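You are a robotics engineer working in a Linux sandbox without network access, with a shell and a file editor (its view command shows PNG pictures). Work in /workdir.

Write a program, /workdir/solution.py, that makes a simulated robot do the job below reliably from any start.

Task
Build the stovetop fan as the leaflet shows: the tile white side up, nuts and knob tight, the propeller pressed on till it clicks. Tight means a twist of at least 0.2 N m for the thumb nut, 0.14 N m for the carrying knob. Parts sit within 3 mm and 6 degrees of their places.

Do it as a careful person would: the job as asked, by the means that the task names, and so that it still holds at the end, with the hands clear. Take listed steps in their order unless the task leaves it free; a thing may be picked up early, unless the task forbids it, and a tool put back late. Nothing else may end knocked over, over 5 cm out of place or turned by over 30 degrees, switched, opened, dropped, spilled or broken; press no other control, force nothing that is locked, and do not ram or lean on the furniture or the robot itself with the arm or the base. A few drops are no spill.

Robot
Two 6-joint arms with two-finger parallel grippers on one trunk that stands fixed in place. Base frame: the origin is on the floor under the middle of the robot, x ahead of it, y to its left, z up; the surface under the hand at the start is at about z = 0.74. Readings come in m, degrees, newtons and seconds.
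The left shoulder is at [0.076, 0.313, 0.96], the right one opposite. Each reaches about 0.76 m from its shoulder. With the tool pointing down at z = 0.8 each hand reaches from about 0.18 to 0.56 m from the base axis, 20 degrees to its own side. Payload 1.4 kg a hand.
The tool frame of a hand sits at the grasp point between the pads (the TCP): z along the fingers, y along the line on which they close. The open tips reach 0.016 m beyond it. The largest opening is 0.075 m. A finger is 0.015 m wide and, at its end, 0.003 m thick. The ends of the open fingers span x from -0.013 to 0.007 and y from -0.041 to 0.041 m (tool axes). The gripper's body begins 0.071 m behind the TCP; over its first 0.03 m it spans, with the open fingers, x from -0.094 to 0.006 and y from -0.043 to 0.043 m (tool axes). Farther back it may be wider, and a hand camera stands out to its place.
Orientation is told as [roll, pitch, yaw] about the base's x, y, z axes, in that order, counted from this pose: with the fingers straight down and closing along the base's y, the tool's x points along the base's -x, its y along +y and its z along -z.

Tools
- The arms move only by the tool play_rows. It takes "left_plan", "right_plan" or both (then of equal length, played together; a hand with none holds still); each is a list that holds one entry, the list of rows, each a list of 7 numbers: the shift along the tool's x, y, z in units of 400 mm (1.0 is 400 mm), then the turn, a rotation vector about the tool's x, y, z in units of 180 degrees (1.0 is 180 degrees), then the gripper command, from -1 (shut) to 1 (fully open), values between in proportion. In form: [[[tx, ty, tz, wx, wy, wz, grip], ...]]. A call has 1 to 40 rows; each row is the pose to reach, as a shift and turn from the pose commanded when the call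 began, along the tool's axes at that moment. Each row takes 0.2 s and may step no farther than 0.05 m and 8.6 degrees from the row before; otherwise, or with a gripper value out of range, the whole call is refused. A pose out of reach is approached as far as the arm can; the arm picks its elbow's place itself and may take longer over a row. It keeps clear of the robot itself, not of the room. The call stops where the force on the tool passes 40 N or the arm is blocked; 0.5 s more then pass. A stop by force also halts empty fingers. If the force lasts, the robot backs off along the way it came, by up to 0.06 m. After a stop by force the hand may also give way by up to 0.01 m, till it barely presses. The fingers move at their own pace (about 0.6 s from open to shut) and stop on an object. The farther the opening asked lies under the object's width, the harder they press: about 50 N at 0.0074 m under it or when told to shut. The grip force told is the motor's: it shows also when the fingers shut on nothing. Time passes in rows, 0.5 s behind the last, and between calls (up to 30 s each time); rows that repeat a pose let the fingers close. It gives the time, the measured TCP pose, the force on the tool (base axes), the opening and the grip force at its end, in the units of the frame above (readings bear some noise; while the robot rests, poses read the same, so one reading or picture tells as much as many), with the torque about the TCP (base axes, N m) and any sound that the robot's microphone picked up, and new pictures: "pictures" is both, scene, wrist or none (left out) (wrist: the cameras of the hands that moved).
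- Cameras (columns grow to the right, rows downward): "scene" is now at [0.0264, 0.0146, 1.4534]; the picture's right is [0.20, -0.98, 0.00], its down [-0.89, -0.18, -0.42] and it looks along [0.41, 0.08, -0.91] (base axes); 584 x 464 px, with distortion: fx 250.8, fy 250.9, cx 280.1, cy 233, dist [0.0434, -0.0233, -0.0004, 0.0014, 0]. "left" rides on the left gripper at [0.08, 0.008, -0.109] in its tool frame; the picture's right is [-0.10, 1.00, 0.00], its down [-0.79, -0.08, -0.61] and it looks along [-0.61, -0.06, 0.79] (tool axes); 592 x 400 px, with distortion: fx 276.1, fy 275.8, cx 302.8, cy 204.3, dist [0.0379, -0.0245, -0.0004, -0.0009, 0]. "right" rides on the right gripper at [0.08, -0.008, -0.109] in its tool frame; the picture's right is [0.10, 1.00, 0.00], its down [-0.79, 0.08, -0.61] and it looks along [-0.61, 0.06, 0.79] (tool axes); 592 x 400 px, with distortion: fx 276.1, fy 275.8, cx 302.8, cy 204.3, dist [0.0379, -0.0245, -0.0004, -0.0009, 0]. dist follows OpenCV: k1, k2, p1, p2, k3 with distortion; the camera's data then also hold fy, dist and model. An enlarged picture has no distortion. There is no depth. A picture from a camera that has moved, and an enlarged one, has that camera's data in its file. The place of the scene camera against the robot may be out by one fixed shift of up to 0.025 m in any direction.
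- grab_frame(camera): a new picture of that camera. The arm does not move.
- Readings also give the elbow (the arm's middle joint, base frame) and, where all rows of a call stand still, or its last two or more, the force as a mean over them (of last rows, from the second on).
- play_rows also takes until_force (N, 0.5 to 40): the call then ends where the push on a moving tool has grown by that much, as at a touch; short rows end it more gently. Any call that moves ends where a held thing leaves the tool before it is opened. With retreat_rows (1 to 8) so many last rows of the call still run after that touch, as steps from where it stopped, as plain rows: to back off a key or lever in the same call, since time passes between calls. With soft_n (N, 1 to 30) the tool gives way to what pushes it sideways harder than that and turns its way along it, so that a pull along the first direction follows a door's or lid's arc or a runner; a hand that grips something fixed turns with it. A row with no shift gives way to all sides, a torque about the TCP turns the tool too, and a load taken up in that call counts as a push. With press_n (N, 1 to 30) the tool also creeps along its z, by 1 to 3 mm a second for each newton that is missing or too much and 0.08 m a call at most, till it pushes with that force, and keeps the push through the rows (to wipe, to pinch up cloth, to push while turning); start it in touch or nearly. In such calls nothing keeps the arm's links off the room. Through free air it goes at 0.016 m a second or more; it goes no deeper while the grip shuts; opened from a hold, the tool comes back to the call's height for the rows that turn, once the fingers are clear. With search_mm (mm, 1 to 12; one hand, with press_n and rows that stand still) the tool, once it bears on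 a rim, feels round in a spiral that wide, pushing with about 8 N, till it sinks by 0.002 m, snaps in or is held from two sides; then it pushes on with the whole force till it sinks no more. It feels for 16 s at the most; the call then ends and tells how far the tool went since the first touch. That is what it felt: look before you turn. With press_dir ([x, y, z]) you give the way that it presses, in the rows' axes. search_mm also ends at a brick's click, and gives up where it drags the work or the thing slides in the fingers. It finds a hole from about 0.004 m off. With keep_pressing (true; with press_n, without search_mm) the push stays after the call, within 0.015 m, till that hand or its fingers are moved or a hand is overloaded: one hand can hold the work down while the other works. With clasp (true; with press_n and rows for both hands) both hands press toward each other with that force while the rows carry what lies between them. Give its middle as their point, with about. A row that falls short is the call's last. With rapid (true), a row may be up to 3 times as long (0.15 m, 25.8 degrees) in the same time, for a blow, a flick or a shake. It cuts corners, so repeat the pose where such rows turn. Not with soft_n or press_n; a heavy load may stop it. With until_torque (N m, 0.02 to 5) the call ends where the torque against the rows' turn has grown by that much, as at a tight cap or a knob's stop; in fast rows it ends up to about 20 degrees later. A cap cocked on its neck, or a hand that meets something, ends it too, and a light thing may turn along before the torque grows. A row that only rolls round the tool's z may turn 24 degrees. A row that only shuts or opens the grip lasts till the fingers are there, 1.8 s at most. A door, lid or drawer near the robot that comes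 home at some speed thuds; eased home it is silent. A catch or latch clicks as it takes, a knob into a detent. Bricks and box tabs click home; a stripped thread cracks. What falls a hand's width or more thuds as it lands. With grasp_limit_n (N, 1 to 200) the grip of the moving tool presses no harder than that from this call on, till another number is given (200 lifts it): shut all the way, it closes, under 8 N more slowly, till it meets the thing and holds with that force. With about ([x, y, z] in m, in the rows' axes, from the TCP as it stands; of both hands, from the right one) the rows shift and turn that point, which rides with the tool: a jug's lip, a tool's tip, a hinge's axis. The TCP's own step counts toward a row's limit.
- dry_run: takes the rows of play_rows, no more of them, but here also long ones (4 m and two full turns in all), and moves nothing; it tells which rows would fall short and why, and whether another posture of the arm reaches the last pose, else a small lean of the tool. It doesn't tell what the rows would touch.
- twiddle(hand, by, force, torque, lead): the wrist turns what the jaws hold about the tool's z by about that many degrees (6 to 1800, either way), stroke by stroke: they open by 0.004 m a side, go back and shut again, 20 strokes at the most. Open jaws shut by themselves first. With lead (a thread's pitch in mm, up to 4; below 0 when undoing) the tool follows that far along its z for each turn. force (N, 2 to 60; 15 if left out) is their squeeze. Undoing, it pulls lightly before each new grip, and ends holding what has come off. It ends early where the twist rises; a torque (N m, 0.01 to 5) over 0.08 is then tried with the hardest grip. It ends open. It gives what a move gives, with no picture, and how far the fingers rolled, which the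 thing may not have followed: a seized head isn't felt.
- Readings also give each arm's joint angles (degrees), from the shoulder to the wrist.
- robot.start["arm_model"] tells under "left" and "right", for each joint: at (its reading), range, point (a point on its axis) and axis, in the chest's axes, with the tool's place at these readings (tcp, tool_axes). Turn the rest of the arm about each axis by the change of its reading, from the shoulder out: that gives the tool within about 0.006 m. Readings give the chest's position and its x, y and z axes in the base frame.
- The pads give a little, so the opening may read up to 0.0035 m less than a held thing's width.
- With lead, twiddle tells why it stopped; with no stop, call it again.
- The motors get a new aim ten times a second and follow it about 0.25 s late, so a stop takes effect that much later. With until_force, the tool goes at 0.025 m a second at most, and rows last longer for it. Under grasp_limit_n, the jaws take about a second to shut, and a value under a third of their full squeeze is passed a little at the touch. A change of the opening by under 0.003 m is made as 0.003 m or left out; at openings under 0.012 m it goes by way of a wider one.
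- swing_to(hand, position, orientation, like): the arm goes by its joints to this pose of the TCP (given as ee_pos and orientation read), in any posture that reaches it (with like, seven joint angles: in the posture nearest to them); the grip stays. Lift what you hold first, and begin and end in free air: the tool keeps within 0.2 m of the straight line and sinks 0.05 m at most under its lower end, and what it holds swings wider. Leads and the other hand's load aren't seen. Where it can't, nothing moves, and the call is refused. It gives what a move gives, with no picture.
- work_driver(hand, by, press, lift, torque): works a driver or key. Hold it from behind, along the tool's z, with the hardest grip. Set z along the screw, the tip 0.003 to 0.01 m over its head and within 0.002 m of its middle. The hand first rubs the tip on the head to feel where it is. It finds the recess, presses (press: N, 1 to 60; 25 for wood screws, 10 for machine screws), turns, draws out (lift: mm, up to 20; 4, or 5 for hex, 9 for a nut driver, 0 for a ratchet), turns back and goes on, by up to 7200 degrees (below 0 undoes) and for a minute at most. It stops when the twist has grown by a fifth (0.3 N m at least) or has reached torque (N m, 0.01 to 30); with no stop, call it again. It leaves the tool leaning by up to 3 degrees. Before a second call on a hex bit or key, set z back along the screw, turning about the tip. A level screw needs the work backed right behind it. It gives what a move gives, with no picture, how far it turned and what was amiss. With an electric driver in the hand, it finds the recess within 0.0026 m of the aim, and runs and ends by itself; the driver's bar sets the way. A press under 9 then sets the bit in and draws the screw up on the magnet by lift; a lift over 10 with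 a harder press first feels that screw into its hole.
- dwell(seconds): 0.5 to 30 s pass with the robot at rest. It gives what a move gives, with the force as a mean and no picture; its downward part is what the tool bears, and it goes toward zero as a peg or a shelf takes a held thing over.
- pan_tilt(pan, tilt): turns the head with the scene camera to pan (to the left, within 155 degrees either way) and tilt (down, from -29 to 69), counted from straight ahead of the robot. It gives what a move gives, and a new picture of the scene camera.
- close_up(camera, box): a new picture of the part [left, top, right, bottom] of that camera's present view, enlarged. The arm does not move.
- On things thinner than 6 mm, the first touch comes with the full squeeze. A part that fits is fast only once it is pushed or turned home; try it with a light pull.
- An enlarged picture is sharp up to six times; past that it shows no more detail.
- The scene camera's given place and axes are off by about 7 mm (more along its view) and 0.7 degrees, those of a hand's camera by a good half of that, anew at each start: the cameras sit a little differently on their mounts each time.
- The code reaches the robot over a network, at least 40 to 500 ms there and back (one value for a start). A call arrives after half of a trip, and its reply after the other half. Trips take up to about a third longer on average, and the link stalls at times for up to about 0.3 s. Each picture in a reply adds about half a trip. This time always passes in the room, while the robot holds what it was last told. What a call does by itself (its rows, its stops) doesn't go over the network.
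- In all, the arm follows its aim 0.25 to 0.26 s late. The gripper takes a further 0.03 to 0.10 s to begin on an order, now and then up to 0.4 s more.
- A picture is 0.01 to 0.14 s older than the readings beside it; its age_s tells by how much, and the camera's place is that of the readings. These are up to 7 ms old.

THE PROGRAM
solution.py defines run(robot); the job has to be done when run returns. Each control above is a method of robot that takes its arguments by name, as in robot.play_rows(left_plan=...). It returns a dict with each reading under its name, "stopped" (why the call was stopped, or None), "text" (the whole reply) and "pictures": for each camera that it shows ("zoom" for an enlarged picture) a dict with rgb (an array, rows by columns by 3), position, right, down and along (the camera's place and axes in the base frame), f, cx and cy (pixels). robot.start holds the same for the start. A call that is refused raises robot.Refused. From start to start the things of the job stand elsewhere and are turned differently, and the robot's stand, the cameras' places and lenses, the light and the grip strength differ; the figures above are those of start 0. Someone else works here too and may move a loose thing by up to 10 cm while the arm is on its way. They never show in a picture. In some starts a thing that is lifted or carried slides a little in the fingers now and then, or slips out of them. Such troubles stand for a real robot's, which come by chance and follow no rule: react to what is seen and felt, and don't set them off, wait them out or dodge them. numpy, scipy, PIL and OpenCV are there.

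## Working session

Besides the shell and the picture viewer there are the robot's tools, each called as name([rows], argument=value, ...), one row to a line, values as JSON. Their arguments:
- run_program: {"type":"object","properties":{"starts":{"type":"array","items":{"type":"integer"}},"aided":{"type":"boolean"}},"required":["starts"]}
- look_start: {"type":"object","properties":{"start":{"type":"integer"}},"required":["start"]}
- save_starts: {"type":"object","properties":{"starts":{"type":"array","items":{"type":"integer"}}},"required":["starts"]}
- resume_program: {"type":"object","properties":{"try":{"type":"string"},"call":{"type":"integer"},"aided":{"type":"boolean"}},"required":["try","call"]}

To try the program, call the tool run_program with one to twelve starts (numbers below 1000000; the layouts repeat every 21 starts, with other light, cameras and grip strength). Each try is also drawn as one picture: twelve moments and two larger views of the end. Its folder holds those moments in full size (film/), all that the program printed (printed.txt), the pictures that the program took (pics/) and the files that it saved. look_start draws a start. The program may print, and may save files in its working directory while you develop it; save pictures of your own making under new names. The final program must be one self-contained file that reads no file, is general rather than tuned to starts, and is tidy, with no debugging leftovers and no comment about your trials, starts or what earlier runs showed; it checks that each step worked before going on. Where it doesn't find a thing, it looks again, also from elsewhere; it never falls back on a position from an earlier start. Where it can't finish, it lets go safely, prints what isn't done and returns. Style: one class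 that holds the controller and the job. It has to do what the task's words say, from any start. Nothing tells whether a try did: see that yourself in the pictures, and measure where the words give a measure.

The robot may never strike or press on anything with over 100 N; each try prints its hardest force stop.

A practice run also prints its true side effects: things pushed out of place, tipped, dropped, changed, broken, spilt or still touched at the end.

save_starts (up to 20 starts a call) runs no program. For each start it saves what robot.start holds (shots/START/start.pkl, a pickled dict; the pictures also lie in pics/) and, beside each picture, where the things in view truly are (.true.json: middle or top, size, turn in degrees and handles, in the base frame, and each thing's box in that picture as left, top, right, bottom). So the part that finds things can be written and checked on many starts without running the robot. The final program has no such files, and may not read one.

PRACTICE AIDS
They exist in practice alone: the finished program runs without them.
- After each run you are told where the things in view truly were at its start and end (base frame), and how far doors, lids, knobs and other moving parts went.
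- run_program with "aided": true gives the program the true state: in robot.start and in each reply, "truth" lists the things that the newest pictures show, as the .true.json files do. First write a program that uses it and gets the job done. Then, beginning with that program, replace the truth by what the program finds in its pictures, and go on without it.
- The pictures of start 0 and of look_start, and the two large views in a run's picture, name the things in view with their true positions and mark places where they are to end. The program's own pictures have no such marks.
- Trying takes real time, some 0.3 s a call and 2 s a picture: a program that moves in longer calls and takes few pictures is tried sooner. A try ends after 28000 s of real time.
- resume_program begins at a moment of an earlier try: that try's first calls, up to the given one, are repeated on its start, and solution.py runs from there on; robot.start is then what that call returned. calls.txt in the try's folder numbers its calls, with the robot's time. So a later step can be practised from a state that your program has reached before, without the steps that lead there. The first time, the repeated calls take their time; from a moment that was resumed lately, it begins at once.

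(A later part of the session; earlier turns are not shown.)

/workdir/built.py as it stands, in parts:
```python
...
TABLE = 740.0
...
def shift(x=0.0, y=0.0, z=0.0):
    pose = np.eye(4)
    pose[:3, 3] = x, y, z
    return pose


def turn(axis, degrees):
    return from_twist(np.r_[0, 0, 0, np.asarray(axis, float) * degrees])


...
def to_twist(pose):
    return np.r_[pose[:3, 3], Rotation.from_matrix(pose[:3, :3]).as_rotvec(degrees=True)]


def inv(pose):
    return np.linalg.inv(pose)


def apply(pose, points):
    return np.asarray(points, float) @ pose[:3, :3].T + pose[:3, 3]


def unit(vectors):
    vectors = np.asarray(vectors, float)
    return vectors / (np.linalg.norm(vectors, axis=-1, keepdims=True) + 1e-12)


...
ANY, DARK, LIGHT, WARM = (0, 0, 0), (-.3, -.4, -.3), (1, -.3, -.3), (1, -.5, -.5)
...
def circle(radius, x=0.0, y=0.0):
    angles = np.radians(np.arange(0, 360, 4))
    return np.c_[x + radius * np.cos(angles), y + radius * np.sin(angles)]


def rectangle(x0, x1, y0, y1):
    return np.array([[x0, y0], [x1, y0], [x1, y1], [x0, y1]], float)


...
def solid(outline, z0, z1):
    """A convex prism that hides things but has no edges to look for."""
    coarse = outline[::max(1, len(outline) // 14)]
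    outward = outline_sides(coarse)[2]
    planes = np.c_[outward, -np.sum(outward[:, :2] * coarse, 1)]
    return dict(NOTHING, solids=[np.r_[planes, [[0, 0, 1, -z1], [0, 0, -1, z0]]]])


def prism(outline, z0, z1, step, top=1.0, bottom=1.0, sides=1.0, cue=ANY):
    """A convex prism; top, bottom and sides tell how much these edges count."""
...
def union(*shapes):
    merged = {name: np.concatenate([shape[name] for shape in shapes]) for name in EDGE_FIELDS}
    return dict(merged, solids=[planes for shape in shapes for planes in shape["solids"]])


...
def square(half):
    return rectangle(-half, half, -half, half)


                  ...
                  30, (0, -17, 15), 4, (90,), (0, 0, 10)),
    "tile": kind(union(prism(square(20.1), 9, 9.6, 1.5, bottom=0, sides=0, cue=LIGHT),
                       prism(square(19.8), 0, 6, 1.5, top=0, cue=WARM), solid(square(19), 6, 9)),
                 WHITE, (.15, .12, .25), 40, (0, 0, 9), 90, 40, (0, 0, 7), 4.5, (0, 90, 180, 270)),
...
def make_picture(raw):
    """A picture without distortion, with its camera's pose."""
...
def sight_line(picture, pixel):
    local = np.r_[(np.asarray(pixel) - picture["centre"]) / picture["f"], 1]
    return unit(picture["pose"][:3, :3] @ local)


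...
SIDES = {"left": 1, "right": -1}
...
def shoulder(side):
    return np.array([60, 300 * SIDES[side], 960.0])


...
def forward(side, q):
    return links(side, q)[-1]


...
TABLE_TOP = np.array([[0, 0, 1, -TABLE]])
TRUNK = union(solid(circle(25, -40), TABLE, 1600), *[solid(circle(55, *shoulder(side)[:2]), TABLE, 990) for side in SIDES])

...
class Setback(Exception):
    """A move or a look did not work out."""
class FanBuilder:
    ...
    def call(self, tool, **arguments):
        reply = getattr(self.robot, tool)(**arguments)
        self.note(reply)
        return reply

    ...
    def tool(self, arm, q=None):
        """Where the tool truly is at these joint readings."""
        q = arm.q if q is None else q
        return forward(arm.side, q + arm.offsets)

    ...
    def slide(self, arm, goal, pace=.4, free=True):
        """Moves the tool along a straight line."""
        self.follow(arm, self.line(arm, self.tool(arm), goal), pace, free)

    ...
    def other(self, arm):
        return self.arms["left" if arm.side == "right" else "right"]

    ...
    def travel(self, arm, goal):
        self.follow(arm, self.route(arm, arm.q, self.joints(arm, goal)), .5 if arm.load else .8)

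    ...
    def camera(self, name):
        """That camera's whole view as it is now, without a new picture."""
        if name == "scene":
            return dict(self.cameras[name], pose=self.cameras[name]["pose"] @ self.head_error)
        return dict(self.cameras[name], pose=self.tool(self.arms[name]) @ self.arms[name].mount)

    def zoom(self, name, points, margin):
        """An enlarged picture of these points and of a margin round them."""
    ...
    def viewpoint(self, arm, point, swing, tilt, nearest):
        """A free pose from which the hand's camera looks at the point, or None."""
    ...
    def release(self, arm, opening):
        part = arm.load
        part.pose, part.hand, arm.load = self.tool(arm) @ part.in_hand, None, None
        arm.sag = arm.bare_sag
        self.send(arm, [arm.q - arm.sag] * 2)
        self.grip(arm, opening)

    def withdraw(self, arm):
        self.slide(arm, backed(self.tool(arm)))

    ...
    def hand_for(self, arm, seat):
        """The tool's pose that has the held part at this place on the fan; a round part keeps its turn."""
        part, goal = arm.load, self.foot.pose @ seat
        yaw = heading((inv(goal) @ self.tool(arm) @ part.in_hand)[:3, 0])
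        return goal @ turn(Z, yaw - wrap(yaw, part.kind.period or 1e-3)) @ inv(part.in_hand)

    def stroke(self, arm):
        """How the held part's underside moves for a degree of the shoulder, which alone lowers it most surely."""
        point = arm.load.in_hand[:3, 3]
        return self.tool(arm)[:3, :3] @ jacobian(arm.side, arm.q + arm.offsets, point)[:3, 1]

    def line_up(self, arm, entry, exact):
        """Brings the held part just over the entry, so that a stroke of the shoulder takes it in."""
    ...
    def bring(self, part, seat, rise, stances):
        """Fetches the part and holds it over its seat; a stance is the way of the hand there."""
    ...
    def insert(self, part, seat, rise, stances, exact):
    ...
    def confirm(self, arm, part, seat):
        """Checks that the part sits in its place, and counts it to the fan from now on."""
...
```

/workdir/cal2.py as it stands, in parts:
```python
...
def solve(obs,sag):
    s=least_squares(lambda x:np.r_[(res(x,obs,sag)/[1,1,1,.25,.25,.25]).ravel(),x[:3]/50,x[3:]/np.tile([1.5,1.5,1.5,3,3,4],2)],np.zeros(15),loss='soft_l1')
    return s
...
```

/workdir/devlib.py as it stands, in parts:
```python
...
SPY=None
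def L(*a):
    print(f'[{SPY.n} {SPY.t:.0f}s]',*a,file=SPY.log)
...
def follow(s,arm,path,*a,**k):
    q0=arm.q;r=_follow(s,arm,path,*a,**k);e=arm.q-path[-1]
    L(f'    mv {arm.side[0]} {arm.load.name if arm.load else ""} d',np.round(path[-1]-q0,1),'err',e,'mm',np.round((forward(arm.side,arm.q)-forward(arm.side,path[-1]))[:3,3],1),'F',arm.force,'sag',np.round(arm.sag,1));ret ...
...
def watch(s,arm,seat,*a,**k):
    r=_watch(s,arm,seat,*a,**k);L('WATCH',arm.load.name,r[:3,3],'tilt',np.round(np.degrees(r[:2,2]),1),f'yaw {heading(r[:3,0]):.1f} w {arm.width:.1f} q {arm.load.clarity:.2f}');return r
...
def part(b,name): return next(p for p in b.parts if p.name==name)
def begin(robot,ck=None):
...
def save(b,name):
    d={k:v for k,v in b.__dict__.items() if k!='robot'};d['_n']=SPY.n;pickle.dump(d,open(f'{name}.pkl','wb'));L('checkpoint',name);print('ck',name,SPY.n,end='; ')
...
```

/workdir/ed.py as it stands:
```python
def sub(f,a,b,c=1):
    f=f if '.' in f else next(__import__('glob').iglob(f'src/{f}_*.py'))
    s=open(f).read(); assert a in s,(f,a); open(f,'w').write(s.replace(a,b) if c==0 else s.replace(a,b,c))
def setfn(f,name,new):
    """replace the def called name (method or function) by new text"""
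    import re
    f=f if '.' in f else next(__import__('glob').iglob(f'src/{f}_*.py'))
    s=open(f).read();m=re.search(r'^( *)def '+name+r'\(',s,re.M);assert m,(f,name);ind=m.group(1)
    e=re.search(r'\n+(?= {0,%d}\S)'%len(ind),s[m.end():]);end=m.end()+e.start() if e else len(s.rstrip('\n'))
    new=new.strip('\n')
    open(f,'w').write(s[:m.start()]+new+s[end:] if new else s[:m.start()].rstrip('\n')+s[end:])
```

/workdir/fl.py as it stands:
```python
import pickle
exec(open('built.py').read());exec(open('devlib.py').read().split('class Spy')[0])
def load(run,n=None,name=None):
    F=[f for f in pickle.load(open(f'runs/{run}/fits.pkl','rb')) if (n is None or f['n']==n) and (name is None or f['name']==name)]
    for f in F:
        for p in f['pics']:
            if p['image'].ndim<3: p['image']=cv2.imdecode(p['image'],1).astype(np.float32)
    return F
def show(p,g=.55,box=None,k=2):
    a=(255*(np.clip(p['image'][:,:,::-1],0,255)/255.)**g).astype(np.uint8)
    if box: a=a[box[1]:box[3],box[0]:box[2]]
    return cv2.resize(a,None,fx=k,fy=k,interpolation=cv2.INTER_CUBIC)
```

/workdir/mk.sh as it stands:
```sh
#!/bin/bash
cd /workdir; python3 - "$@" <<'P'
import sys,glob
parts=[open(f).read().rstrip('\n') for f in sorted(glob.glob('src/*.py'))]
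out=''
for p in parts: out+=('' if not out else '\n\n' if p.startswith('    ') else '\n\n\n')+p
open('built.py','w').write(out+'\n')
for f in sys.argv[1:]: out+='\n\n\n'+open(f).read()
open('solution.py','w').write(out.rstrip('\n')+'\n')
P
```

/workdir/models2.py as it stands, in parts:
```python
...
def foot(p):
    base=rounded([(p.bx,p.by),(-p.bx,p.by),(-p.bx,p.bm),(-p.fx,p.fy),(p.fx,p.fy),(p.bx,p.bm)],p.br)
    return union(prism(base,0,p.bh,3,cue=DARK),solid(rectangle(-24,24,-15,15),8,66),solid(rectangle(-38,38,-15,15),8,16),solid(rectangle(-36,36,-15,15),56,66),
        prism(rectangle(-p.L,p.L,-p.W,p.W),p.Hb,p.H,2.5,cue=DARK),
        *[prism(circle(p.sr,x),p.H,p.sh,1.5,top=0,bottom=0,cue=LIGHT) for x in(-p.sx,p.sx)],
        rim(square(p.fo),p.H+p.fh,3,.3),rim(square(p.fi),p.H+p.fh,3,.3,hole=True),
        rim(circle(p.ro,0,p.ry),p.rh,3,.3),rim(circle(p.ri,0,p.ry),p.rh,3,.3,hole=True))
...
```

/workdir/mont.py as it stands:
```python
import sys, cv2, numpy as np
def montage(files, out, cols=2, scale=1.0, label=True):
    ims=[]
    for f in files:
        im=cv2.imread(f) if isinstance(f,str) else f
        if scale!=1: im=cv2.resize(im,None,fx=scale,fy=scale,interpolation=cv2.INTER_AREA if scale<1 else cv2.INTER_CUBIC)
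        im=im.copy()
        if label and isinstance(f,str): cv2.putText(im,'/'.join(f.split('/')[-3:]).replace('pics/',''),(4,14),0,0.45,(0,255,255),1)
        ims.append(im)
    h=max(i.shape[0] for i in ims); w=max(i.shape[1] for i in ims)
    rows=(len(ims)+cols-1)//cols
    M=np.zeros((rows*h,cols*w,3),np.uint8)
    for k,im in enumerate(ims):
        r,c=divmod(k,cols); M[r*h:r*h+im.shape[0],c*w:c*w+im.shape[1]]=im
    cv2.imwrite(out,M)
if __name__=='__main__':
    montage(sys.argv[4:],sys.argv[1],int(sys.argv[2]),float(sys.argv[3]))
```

```bash
cd /workdir && grep -v "  fit" runs/023_start1/log.txt | cut -c1-190 | tail -32; cd runs/023_start1/fits; ls | tail -4; cd /workdir; python3 mont.py tmp/m.png 2 1 $(ls runs/023_start1/fits/*tile[01].jpg | tail -2)
```

```text
[112 201s]     mv r  d [ 95.9  -1.6  23.1 -37.7 -15.1 -27.9] err [-0.62 -0.64 -0.19  0.74 -0.39 -0.41] mm [ 0.8 -2.   2.9] F [ 0.  -1.4  0.7] sag [-0.2 -0.2 -0.1  0.2 -0.1 -0.1]
[112 201s] corner [-1. -1.  0.]
[113 204s]     mv l tile d [  0.1  -2.8   7.7 -10.5   0.1   0.3] err [-0.03  0.05  0.7  -0.07  0.44  0.32] mm [-1.6  3.7 -3.3] F [ 0.  -0.4 -2. ] sag [0.  0.2 0.2 0.1 0.  0. ]
[115 204s] WATCH tile [-4.1  -1.33  1.76] tilt [ 0.9 -1.8] yaw -179.6 w 39.3 q 0.86
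[116 206s]     mv l tile d [-0.7  0.6 -1.1  0.  -2.  -1. ] err [-0.04 -0.02  0.38 -0.03  0.35 -0.14] mm [-0.5  2.5 -1.6] F [-1.2  1.5 -0.4] sag [-0.   0.2  0.3  0.1  0.1 -0. ]
[118 206s] WATCH tile [-1.14 -0.3   1.56] tilt [-0.2 -0.8] yaw 179.9 w 39.3 q 0.86
[119 209s]     mv l tile d [ 0.   0.  -0.4  0.  -0.2  0. ] err [-0.02 -0.01  0.27  0.03  0.14 -0.13] mm [-0.8  1.7 -1.1] F [-0.2 -0.1 -1.1] sag [-0.   0.2  0.3  0.1  0.1 -0. ]
[121 209s] WATCH tile [-0.83 -0.28  1.61] tilt [-0.2 -0.8] yaw 180.0 w 39.3 q 0.86
[122 212s]     mv l tile d [ 0.   0.  -0.3  0.   0.   0.5] err [0.02 0.02 0.19 0.03 0.08 0.14] mm [-0.9  0.9 -1. ] F [-0.8  0.4 -0.9] sag [-0.   0.2  0.4  0.1  0.1 -0. ]
[124 212s] WATCH tile [-0.2  -0.15  1.84] tilt [-0.3 -0.6] yaw -179.3 w 39.3 q 0.86
[125 214s]     mv l tile d [ 0.   0.  -0.2  0.   0.  -0.2] err [ 0.07 -0.03  0.22 -0.14  0.1  -0.12] mm [-0.6  0.4 -0.7] F [-0.1 -0.5 -1.8] sag [-0.   0.2  0.4  0.1  0.1 -0. ]
[127 214s] WATCH tile [0.35 0.65 1.75] tilt [-0.4 -0.9] yaw -179.6 w 39.3 q 0.86
[129 214s] WATCH tile [3.21 3.51 6.04] tilt [-3.6 -4. ] yaw -179.7 w 39.3 q 0.86
[133 214s] STEREO lined [ 3.2   3.45 79.38] tilt [-3.5 -3.9] yaw -179.7 q 0.86
[134 222s]     mv l tile d [0.  1.3 0.  0.  0.  0. ] err [ 0.1  -0.77  0.01  0.02  0.01 -0.01] mm [ 0.6 -1.5  4.9] F [-1.3  1.7  0.7] sag [-0.   0.2  0.4  0.1  0.1 -0. ]
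[136 222s] WATCH tile [2.46 2.85 3.41] tilt [-3.3 -3.6] yaw -179.7 w 39.3 q 0.84
[140 222s] STEREO down [ 2.46  2.77 76.74] tilt [-3.1 -3.5] yaw -179.7 q 0.84
[141 228s]     mv l tile d [-0.  -1.   2.2 -0.8 -0.3 -0.4] err [-0.05 -0.2  -0.48 -0.64  0.04  0.07] mm [ 4.5 -4.1  3.1] F [-0.4 -0.5  0.2] sag [-0.   0.2  0.4  0.1  0.1 -0. ]
[143 228s] WATCH tile [1.86 1.27 3.57] tilt [-4.1 -4.2] yaw -179.9 w 39.3 q 0.86
[147 228s] STEREO drag [ 1.76  1.19 76.9 ] tilt [-4. -4.] yaw -179.9 q 0.86
[148 233s]     mv l tile d [-0.1 -0.   0.7  0.7 -0.1 -0.3] err [-0.04 -0.19 -0.41 -0.59 -0.04  0.06] mm [ 3.8 -3.8  2.8] F [-0.7  0.   1.1] sag [-0.   0.2  0.4  0.1  0.1 -0. ]
[150 233s] WATCH tile [ 0.49 -0.59  3.44] tilt [-4.1 -3.9] yaw -179.9 w 39.3 q 0.81
[154 233s] STEREO drag [ 0.46 -0.7  76.78] tilt [-3.9 -3.7] yaw -179.9 q 0.82
[155 238s]     mv l tile d [-0.  -0.1  0.8  0.5  0.1 -0.3] err [-0.06  0.09 -0.77 -0.46 -0.02 -0.  ] mm [ 4.7 -4.4  2.4] F [ 0.3 -0.5 -0.4] sag [-0.   0.2  0.4  0.1  0.1 -0. ]
[157 238s] WATCH tile [ 0.19 -1.48  4.19] tilt [-4.3 -5.7] yaw 179.1 w 39.3 q 0.80
[161 238s] STEREO drag [ 0.02 -0.82 76.79] tilt [-3.9 -3.8] yaw 179.9 q 0.77
[162 246s]     mv l tile d [-0.7  6.8 -9.   9.3 -1.2 -0. ] err [ 0.14 -0.31 -0.4   0.25  0.05 -0.27] mm [ 0.8 -1.7  3.5] F [-1.2  0.4 -0.3] sag [-0.   0.2  0.4  0.1  0.1 -0. ]
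[164 246s] WATCH tile [ 0.45 -0.57  1.92] tilt [-0.4 -0.4] yaw -180.0 w 39.3 q 0.86
[168 246s] STEREO flat [ 0.24 -0.45 74.94] tilt [0.8 0.2] yaw -179.6 q 0.82
[171 254s]     mv l  d [-0.2 -2.7 -5.   7.8  0.  -0.2] err [ 0.14  0.33  0.1   0.    0.   -0.26] mm [-1.4  0.3 -2.5] F [ 1.5 -1.   0.3] sag [0.  0.1 0.  0.  0.  0. ]
[175 254s] STEREO end [ 0.26  0.18 74.06] tilt [0.1 0.1] yaw 0.2 q 0.89
[175 254s] checkpoint tile
0175_foot0.jpg
0175_foot1.jpg
0175_tile0.jpg
0175_tile1.jpg
```

View /workdir/tmp/m.png

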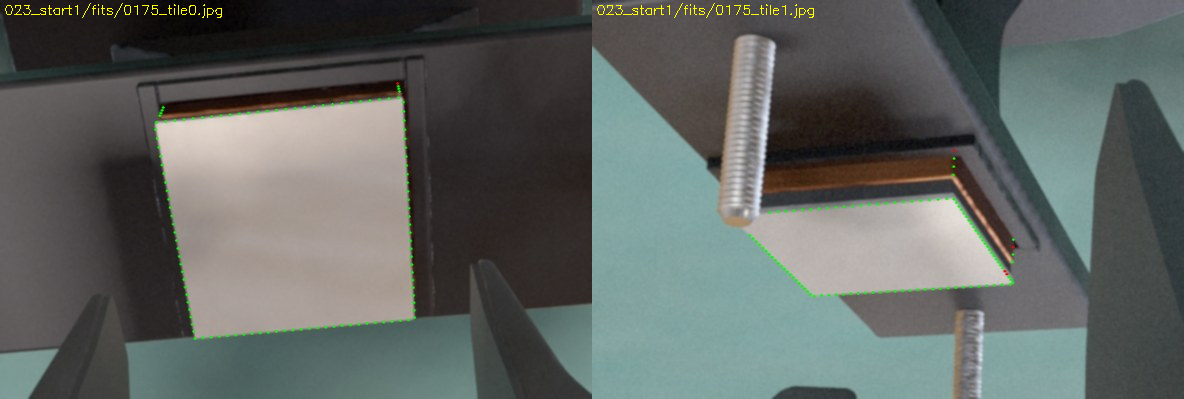

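```bash
cd /workdir
python3 - <<'E'
from ed import *
sub('c',"prism(square(20.1), 9, 9.6, 1.5","prism(square(20.1), 9.5, 10.2, 1.5")
sub('c',"prism(square(19.8), 0, 6, 1.5, top=0, cue=WARM), solid(square(19), 6, 9)","prism(square(19.8), 0.3, 6.6, 1.5, top=0, cue=WARM), solid(square(19), 6, 9.5)")
setfn('n','enter','''
    def descend(self, arm, entry, depth, exact):
        """Lines the held part up over the entry and lowers it by the shoulder. Gives how deep it got."""
        self.slide(arm, shift(z=8) @ self.hand_for(arm, entry))
        self.line_up(arm, entry, exact)
        height = (inv(self.foot.pose @ entry) @ self.tool(arm) @ arm.load.in_hand)[2, 3]
        self.follow(arm, [arm.q + np.eye(6)[1] * (height + depth + 4) / -self.stroke(arm)[2]], .1, False)
        return -self.watch(arm, entry)[2, 3]

    def enter(self, arm, seat, rise, depth, exact):
        """Lowers the held part till it is that deep in what guides it to its seat."""
        entry = seat @ shift(z=rise)
        for aside in (0, 0, 1, -1, 0, 2, -2, 0):
            sight = inv(self.foot.pose)[:3, :3] @ self.camera(arm.side)["pose"][:3, 2]
            if self.descend(arm, shift(*unit(sight * [1, 1, 0]) * aside * 2 * exact) @ entry, depth, exact) > .6 * depth:
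                return
        raise Setback(f"the {arm.load.name} does not go in")

    def lay_tile(self, tile, seat, stances):
        """The frame fits too closely for a straight drop: one corner goes in first and is drawn into its nook."""
        arm = self.bring(tile, seat, 2, stances)
        nook = np.sign(apply(inv(self.foot.pose), shoulder(arm.side))) * [1, 1, 0]

        def cocked(off, up, angle=4.5):
            return seat @ shift(*nook * (20 - off) + Z * up) @ turn(unit(np.cross(Z, nook)), angle) @ shift(*-nook * 20)

        self.descend(arm, cocked(3, 2), 2, .9)
        for pull in range(4, 9):
            before = self.watch(arm, seat)[:3, 3] * nook
            self.slide(arm, self.hand_for(arm, cocked(-pull, -1)), .15, False)
            after = self.watch(arm, seat)[:3, 3] * nook
            if after[:2].min() > -.5 and np.max(after - before) < .5:
                break
        self.slide(arm, self.hand_for(arm, cocked(-2, -1, 0)), .2, False)
        self.release(arm, 50)
        self.withdraw(arm)
        self.confirm(arm, tile, seat)
''')
E
cat > dev_b.py <<'E'
@guarded
def run(robot):
    b=begin(robot,'014_start1/site.pkl')
    st=lambda az,ts:[(s,az,t) for s in SIDES for t in ts]
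    b.insert(part(b,'thermometer'),shift(0,-57.9,7),4.1,st(90,(38,)),.6);save(b,'thermo')
    b.lay_tile(part(b,'tile'),shift(0,0,73.2),st(90,(0,10,20)));save(b,'tile')
    b.insert(part(b,'spacer'),shift(60,0,73.2),30,st(90,(0,10,20)),.4)
    b.insert(part(b,'spacer'),shift(-60,0,73.2),30,st(90,(0,10,20)),.4);save(b,'spacers')
E
./mk.sh devlib.py dev_b.py
```

```text
(no output)
```

resume_program(try="014_start1", call=91)

```text
start 1: the program ran to its end; ended at 204 s after 18 calls; force stops 0; side effects: fan gauge is still touched; picture: runs/024_start1/film.png
truly, at the start (base frame, m): fan foot middle [0.314, -0.025, 0.791], turned -60.0 degrees; round thermometer middle [0.57, -0.135, 0.747], turned -151.0 degrees; thermo tile middle [0.479, 0.093, 0.745], turned -38.0 degrees; finned block middle [0.587, 0.217, 0.79], turned -105.0 degrees; fan motor middle [0.453, -0.207, 0.755], turned -101.0 degrees; insulating spacer middle [0.545, 0.029, 0.745], turned 3.0 degrees; insulating spacer middle [0.477, 0.157, 0.745], turned 69.0 degrees; thumb nut middle [0.508, -0.279, 0.747], turned -176.0 degrees; thumb nut middle [0.381, -0.318, 0.747], turned 40.0 degrees; carrying knob middle [0.672, -0.027, 0.754], turned -23.0 degrees; propeller middle [0.539, -0.455, 0.755], turned 47.0 degrees
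truly, at the end (base frame, m): fan foot middle [0.287, 0.01, 0.791], turned -89.0 degrees; round thermometer middle [0.235, -0.002, 0.796], turned -163.0 degrees; thermo tile middle [0.479, 0.093, 0.745], turned -38.0 degrees; finned block middle [0.587, 0.217, 0.79], turned -105.0 degrees; fan motor middle [0.453, -0.207, 0.755], turned -101.0 degrees; insulating spacer middle [0.545, 0.029, 0.745], turned 3.0 degrees; insulating spacer middle [0.477, 0.157, 0.745], turned 69.0 degrees; thumb nut middle [0.508, -0.279, 0.747], turned -176.0 degrees; thumb nut middle [0.381, -0.318, 0.747], turned 40.0 degrees; carrying knob middle [0.672, -0.027, 0.754], turned -23.0 degrees; propeller middle [0.539, -0.455, 0.755], turned 47.0 degrees
EXC Setback('the fan does not show')
```

```bash
cd /workdir; ./lg 024
```

```text
[109 202s] Traceback (most recent call last):
<run_path>.Setback: the fan does not show
```

```bash
cd /workdir && cut -c1-200 runs/024_start1/log.txt | head -24; python3 mont.py tmp/m.png 2 1 $(ls runs/024_start1/fits/*.jpg | tail -4)
```

```text
[92 171s]     mv l  d [-115.3  -48.2   35.1    0.8   -0.1   34.7] err [ 0.21  0.87 -0.27  0.29 -0.06 -0.3 ] mm [ 0.6 -0.4 -2. ] F [1.2 1.6 0. ] sag [ 0.   0.3 -0.1  0.1  0.   0. ]
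[94 178s]     mv r  d [ 79.   48.9 -20.9 -55.1   8.6  10.8] err [-0.01 -0.14 -0.03  0.83 -0.23 -0.03] mm [-2.6 -0.4 -0.5] F [-1.1 -0.4  0.7] sag [-0.  -0.  -0.   0.3 -0.1 -0. ]
[95 178s]   fit thermometer q=0.77 at [ 557.22 -149.78  738.32] yaw 5.5 tilt 0.4 d [-0.51 -3.01 -3.09 -0.31  0.2   0.29]
[96 181s]     mv r  d [-0.4  2.4  0.9 -3.8 -0.3 -0.6] err [ 0.13  0.37 -0.21  0.27 -0.04  0.16] mm [-1.1  1.1 -2.6] F [-0.7 -0.4 -1. ] sag [ 0.   0.  -0.1  0.3 -0.1  0. ]
[97 181s]   fit thermometer q=0.74 at [ 556.98 -150.43  738.67] yaw 7.0 tilt 0.4 d [-0.29 -0.62  0.35 -0.01  0.08  1.42]
[98 183s]     mv r  d [-0.8  6.5 -2.5 -4.7 -1.3 -1.9] err [-0.04 -0.16  0.43  0.01  0.05 -0.01] mm [-2.  -1.3 -1.1] F [-1.9  0.6  0. ] sag [ 0.   0.  -0.1  0.3 -0.1  0. ]
[99 183s]   fit thermometer q=0.78 at [ 552.92 -150.05  740.09] yaw 7.0 tilt 0.4 d [-3.99  0.86  1.42  0.05  0.17  0.04]
[100 186s]     mv r  d [ 0.   0.  -1.4  2.5 -0.6  0. ] err [-0.    0.07  0.1  -0.18  0.1  -0.08] mm [-0.1 -0.4 -0.8] F [ 0.3  0.  -0.8] sag [ 0.   0.  -0.1  0.3 -0.1  0. ]
[101 186s]   fit thermometer q=0.77 at [ 553.7  -149.18  740.23] yaw 7.2 tilt 0.4 d [ 0.87  0.77  0.14 -0.04 -0.09  0.18]
[103 188s]   fit thermometer q=0.77 at [ 555.93 -150.43  740.08] yaw 6.7 tilt 0.5 d [ 2.79 -0.36 -0.43  0.62 -0.15 -0.34]
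[104 190s]     mv r thermometer d [ 0.2 -7.3 -0.   7.3  0.1  0.1] err [-0.05  0.18  0.12 -0.72 -0.01  0.06] mm [ 1.5  0.1 -0.8] F [ 2.5 -0.4 -0.6] sag [ 0.   0.1 -0.1  0.1 -0.1  0. ]
[105 190s]   fit thermometer q=0.54 at [ 552.31 -150.82  786.51] yaw 7.0 tilt 1.2 d [ 1.28  0.39 -0.86 -0.77  1.79  0.39]
[105 190s]   fit thermometer q=0.58 at [ 553.11 -150.62  787.68] yaw 6.9 tilt 4.4 d [ 2.11  0.51  0.3  -0.52 -3.85  0.41]
[105 190s]   fit thermometer q=0.59 at [ 553.15 -150.5   787.66] yaw 6.4 tilt 4.5 d [ 2.17  0.62  0.28 -0.26 -3.88 -0.1 ]
[107 202s]     mv r thermometer d [ 51.1 -16.2  25.2  14.9  23.7  56. ] err [ 0.24 -4.35  0.46  5.59 -1.17 -0.41] mm [ -9.3 -12.4  17.7] F [-1.3 -0.4  0.9] sag [ 0.1 -1.   0.1  1.5 -0.5 -0.1]
[109 202s]   fit foot q=0.09 at [293.93   1.58 740.83] yaw -90.5 tilt 0.7 d [ 0.45 -0.59  0.45  0.28  0.52 -0.66]
[109 202s]   fit foot q=0.13 at [304.07 -16.64 763.91] yaw -80.3 tilt 0.9 d [18.81  9.66 23.38  0.5   0.33  9.51]
[109 202s] Traceback (most recent call last):
  File "solution.py", line 1363, in run
    try: f(robot)
         ~^^^^^^^
  File "solution.py", line 1374, in run
    b.insert(part(b,'thermometer'),shift(0,-57.9,7),4.1,st(90,(38,)),.6);save(b,'thermo')
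    ~~~~~~~~^^^^^^^^^^^^^^^^^^^^^^^^^^^^^^^^^^^^^^^^^^^^^^^^^^^^^^^^^^^^
```

View /workdir/tmp/m.png

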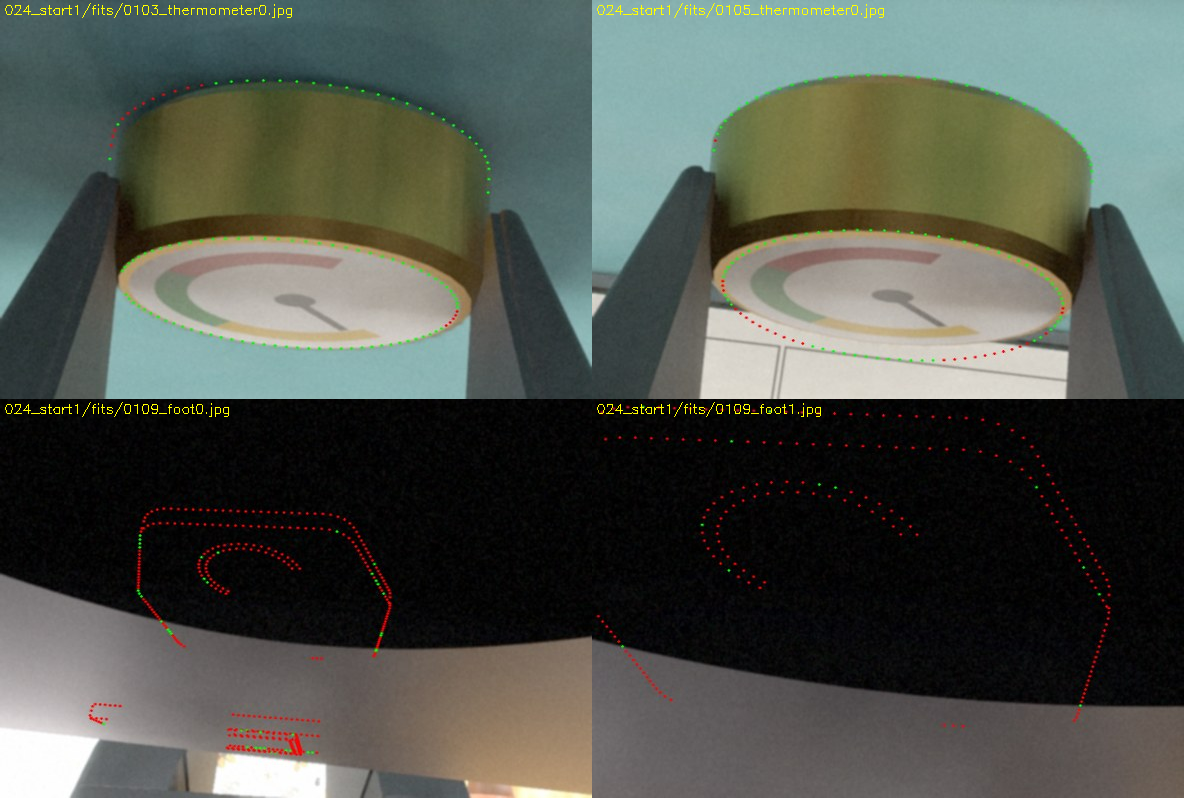

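View /workdir/runs/024_start1/film.png

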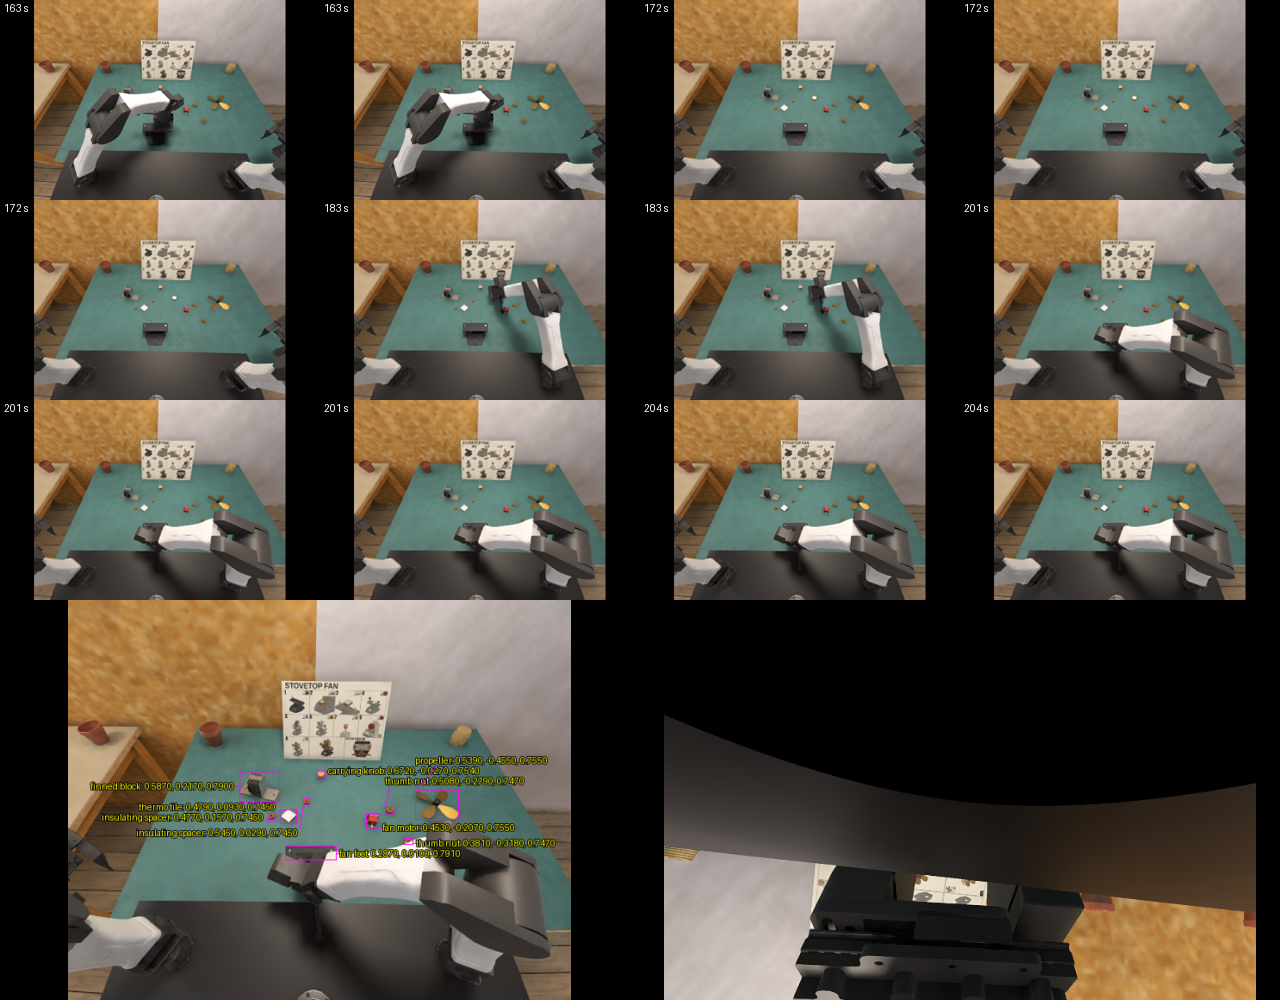

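```bash
cd /workdir && cat > t.py <<'E'
exec(open('fl.py').read())
import json,glob
F=load('024_start1',109)[0];p=F['pics'][0];print(p['pose'],p['f'],p['centre'])
d=pickle.load(open('shots/1/start.pkl','rb'))
s=make_picture(d['pictures']['scene']);l=make_picture(d['pictures']['left']);r=make_picture(d['pictures']['right'])
print(s['pose'])
import mont
mont.montage([show(p,.4,k=1),show(s,.7,k=1),show(l,.6,k=1),show(r,.6,k=1)],'tmp/m.png',2)
E
python3 t.py; ls runs/024_start1/pics | tail -5
```

```text
[[ -0.11   0.35   0.93  83.58]
 [  0.99   0.12   0.07 -16.25]
 [ -0.09   0.93  -0.36 869.04]
 [  0.     0.     0.     1.  ]] 418.7 [295.1 248.1]
[[  -0.21   -0.87    0.44   30.5 ]
 [  -0.98    0.19   -0.1   -16.4 ]
 [   0.     -0.45   -0.89 1456.7 ]
 [   0.      0.      0.      1.  ]]
131_zoom.png
135_zoom.json
135_zoom.png
136_zoom.json
136_zoom.png
```

View /workdir/tmp/m.png

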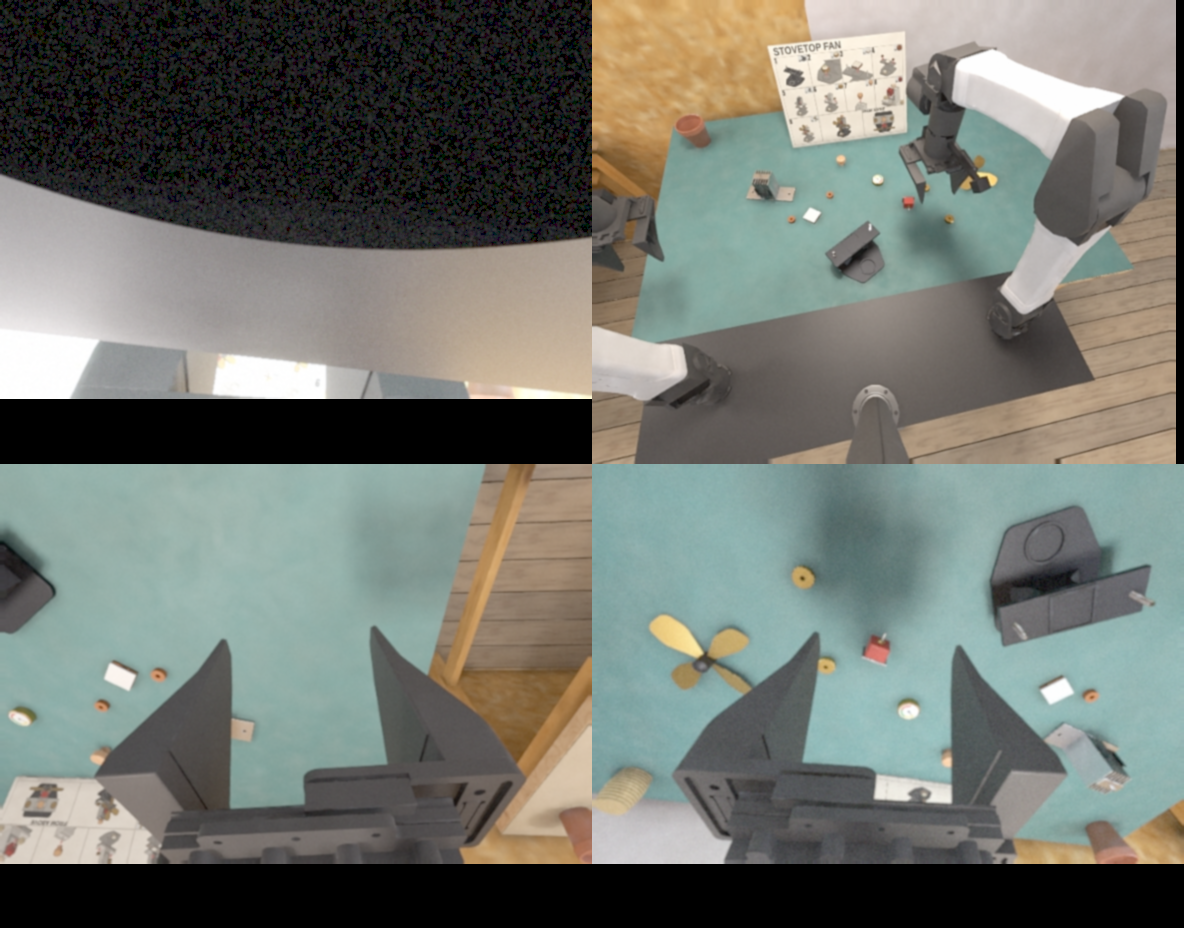

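```bash
cd /workdir && cat > t.py <<'E'
exec(open('fl.py').read())
F=load('024_start1',109)[0];p=F['pics'][0]
d=pickle.load(open('shots/1/start.pkl','rb'))
s=make_picture(d['pictures']['scene'])
def plane(p,a,b):
    n=unit(np.cross(sight_line(p,a),sight_line(p,b)));return n,n@p['pose'][:3,3]
n1,d1=plane(p,(0,331),(590,394));n2,d2=plane(s,(80,334),(410,274))
for y in(-300,0,300): print(np.linalg.solve([n1,n2,Y],[d1,d2,y]))
for z in (860,890):
  for px in [(1093-592,380),(1045-592,268),(876-592,405),(637-592,455)]:
    r=sight_line(s,px);o=s['pose'][:3,3];print(z,px,o+r*(z-o[2])/r[2])
print(d['arm_model']['right'])
E
python3 t.py
```

```text
[ 162.45 -300.    860.15]
[171.91   0.   859.67]
[181.37 300.   859.19]
860 (501, 380) [ -77.23 -434.54  860.  ]
860 (453, 268) [ 153.39 -457.1   860.  ]
860 (284, 405) [-28.8  -11.22 860.  ]
860 (45, 455) [-13.42 415.42 860.  ]
890 (501, 380) [ -71.81 -413.51  890.  ]
890 (453, 268) [ 147.21 -434.95  890.  ]
890 (284, 405) [-25.82 -11.48 890.  ]
890 (45, 455) [-11.21 393.71 890.  ]
{'at': [15.27, 12.13, 0.0, 91.54, 76.23, 89.98, 14.7], 'range': [[-148.0, 173.0], [-88.0, 118.0], [0.0, 0.0], [2.0, 175.0], [-88.0, 88.0], [2.0, 178.0], [-118.0, 118.0]], 'point': [[0.06, -0.3, -0.0409], [0.0793, -0.2947, 0.0], [0.0793, -0.2947, 0.0], [0.1328, -0.2801, 0.2581], [0.3761, -0.2136, 0.2585], [0.4144, -0.2032, 0.1846], [0.3763, -0.2136, 0.1492]], 'axis': [[0.0, 0.0, 1.0], [-0.2634, 0.9647, 0.0], [0.0, 0.0, 0.0], [-0.2634, 0.9647, 0.0], [-0.2634, 0.9647, 0.0], [-0.9647, -0.2634, -0.0017], [0.0016, 0.0007, -1.0]], 'slides': [False, False, False, False, False, False, False], 'tcp': [0.3325, -0.214, 0.0181], 'tool_axes': [[-1.0, -0.01, -0.0016], [-0.01, 1.0, 0.0007], [0.0016, 0.0007, -1.0]]}
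```

```bash
cd /workdir
python3 - <<'E'
from ed import *
sub('f',"TRUNK = union(solid(circle(25, -40), TABLE, 1600), *[solid(circle(55, *shoulder(side)[:2]), TABLE, 990) for side in SIDES])",
"""TRUNK = union(solid(rectangle(-90, 176, -460, 460), TABLE, 864), solid(circle(25, -40), TABLE, 1600),
              *[solid(circle(55, *shoulder(side)[:2]), TABLE, 990) for side in SIDES])""")
E
cat > dev_c.py <<'E'
@guarded
def run(robot):
    b=begin(robot,'014_start1/site.pkl')
    n=[p for p in b.parts if p.name=='nut'][0]
    seat=shift(60,0,89.5)
    a=b.bring(n,seat,13,[('right',45,0)]);o=b.other(a)
    p=next(p for ti in (40,30,20,10) for sw in (-15,0,15,30,45) for p in [b.viewpoint(o,apply(b.foot.pose,(60,0,100)),sw,ti,230)] if p is not None);L(p);b.travel(o,p)
    def side():
        pic=b.zoom(o.side,apply(b.foot.pose,[(60,0,100)]),30);cv2.imwrite(f'side{SPY.n}.png',pic['image'][::-1,::-1,::-1].clip(0,255).astype(np.uint8))
    d=b.descend(a,seat@shift(z=13),2,.35);L('depth',d);side()
    save(b,'on')
    for by in (30,90,360,720):
        q0=a.q;r=b.call('twiddle',hand=a.side,by=by,force=15,lead=1.0);L('dq',a.q-q0,'dT',to_twist(inv(forward(a.side,q0))@forward(a.side,a.q)),a.width,r['right_wrist_torque']);side()
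        a.aim=a.q
E
./mk.sh devlib.py dev_c.py
```

```text
(no output)
```

resume_program(try="014_start1", call=91)

```text
start 1: the program ran to its end; ended at 317 s after 44 calls; force stops 0; side effects: fan foot is still touched; picture: runs/025_start1/film.png
truly, at the start (base frame, m): fan foot middle [0.314, -0.025, 0.791], turned -60.0 degrees; round thermometer middle [0.57, -0.135, 0.747], turned -151.0 degrees; thermo tile middle [0.479, 0.093, 0.745], turned -38.0 degrees; finned block middle [0.587, 0.217, 0.79], turned -105.0 degrees; fan motor middle [0.453, -0.207, 0.755], turned -101.0 degrees; insulating spacer middle [0.545, 0.029, 0.745], turned 3.0 degrees; insulating spacer middle [0.477, 0.157, 0.745], turned 69.0 degrees; thumb nut middle [0.508, -0.279, 0.747], turned -176.0 degrees; thumb nut middle [0.381, -0.318, 0.747], turned 40.0 degrees; carrying knob middle [0.672, -0.027, 0.754], turned -23.0 degrees; propeller middle [0.539, -0.455, 0.755], turned 47.0 degrees
truly, at the end (base frame, m): fan foot middle [0.288, 0.007, 0.791], turned -88.0 degrees; round thermometer middle [0.57, -0.135, 0.747], turned -151.0 degrees; thermo tile middle [0.479, 0.093, 0.745], turned -38.0 degrees; finned block middle [0.587, 0.217, 0.79], turned -105.0 degrees; fan motor middle [0.453, -0.207, 0.755], turned -101.0 degrees; insulating spacer middle [0.545, 0.029, 0.745], turned 3.0 degrees; insulating spacer middle [0.477, 0.157, 0.745], turned 69.0 degrees; thumb nut middle [0.381, -0.318, 0.747], turned 40.0 degrees; carrying knob middle [0.672, -0.027, 0.754], turned -23.0 degrees; propeller middle [0.539, -0.455, 0.755], turned 47.0 degrees
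ck on 127;
```

```bash
cd /workdir; ./lg 025 400; python3 mont.py tmp/m.png 3 .7 runs/025*/side*.png $(ls runs/025*/fits/*nut0.jpg | tail -1)
```

```text
[110 200s] WATCH nut [ 3.1  -0.89 39.14] tilt [-1.7 -0.7] yaw 30.0 w 25.7 q 0.79
[110 200s] [[ -0.27   0.95   0.16 242.26]
 [  0.82   0.31  -0.48 134.21]
 [ -0.5    0.    -0.87 918.95]
 [  0.     0.     0.     1.  ]]
[114 211s] WATCH nut [2.86 1.45 6.95] tilt [-0.5 -0.2] yaw 29.9 w 25.7 q 0.76
[117 214s] WATCH nut [-0.87  1.5   7.17] tilt [-0.4 -0.2] yaw 25.6 w 25.7 q 0.77
[120 216s] WATCH nut [-1.03  0.25  4.9 ] tilt [-0.3 -0.2] yaw 24.7 w 25.7 q 0.77
[123 219s] WATCH nut [-1.05  1.3   4.87] tilt [-0.5 -0.3] yaw 23.7 w 25.7 q 0.75
[126 222s] WATCH nut [-0.66  0.61  2.17] tilt [-0.9  0.7] yaw 23.6 w 25.7 q 0.78
[126 222s] depth -2.1701557667929094
[127 222s] checkpoint on
[128 241s] twiddle {'hand': 'right', 'by': 30, 'force': 15, 'lead': 1.0} -> fingers rolled: 0.0 | strokes: 0 | stopped: the grip shut on nothing
[128 241s] dq [ 0.27 -1.43  3.24 -0.79 -0.01 17.08] dT [-1.73 -1.22  5.    1.   -0.25 16.81] 5.1000000000000005 [-0.02, -0.03, -0.01]
[130 265s] twiddle {'hand': 'right', 'by': 90, 'force': 15, 'lead': 1.0} -> fingers rolled: 3.0 | strokes: 3 | stopped: the arm has no room for the strokes
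[130 265s] dq [-0.15  0.29  2.11 -2.33  0.45  4.25] dT [-3.69  0.75 10.17 -0.13 -0.43  4.4 ] 5.4 [-0.01, -0.23, 0.0]
[132 288s] twiddle {'hand': 'right', 'by': 360, 'force': 15, 'lead': 1.0} -> fingers rolled: 3.0 | strokes: 3 | stopped: the arm has no room for the strokes
[132 288s] dq [-0.22  0.34  2.24 -2.89  0.49 -0.13] dT [-3.69 -1.18 10.68 -0.5  -0.3   0.1 ] 5.8 [0.01, -0.18, -0.02]
[134 317s] twiddle {'hand': 'right', 'by': 720, 'force': 15, 'lead': 1.0} -> fingers rolled: 3.0 | strokes: 3 | stopped: the arm has no room for the strokes
[134 317s] dq [ 0.1  -0.38  2.16 -3.93 -0.71 -0.15] dT [ 3.87  1.46  4.62 -1.6   1.61 -0.25] 5.3 [0.02, -0.12, -0.03]
```

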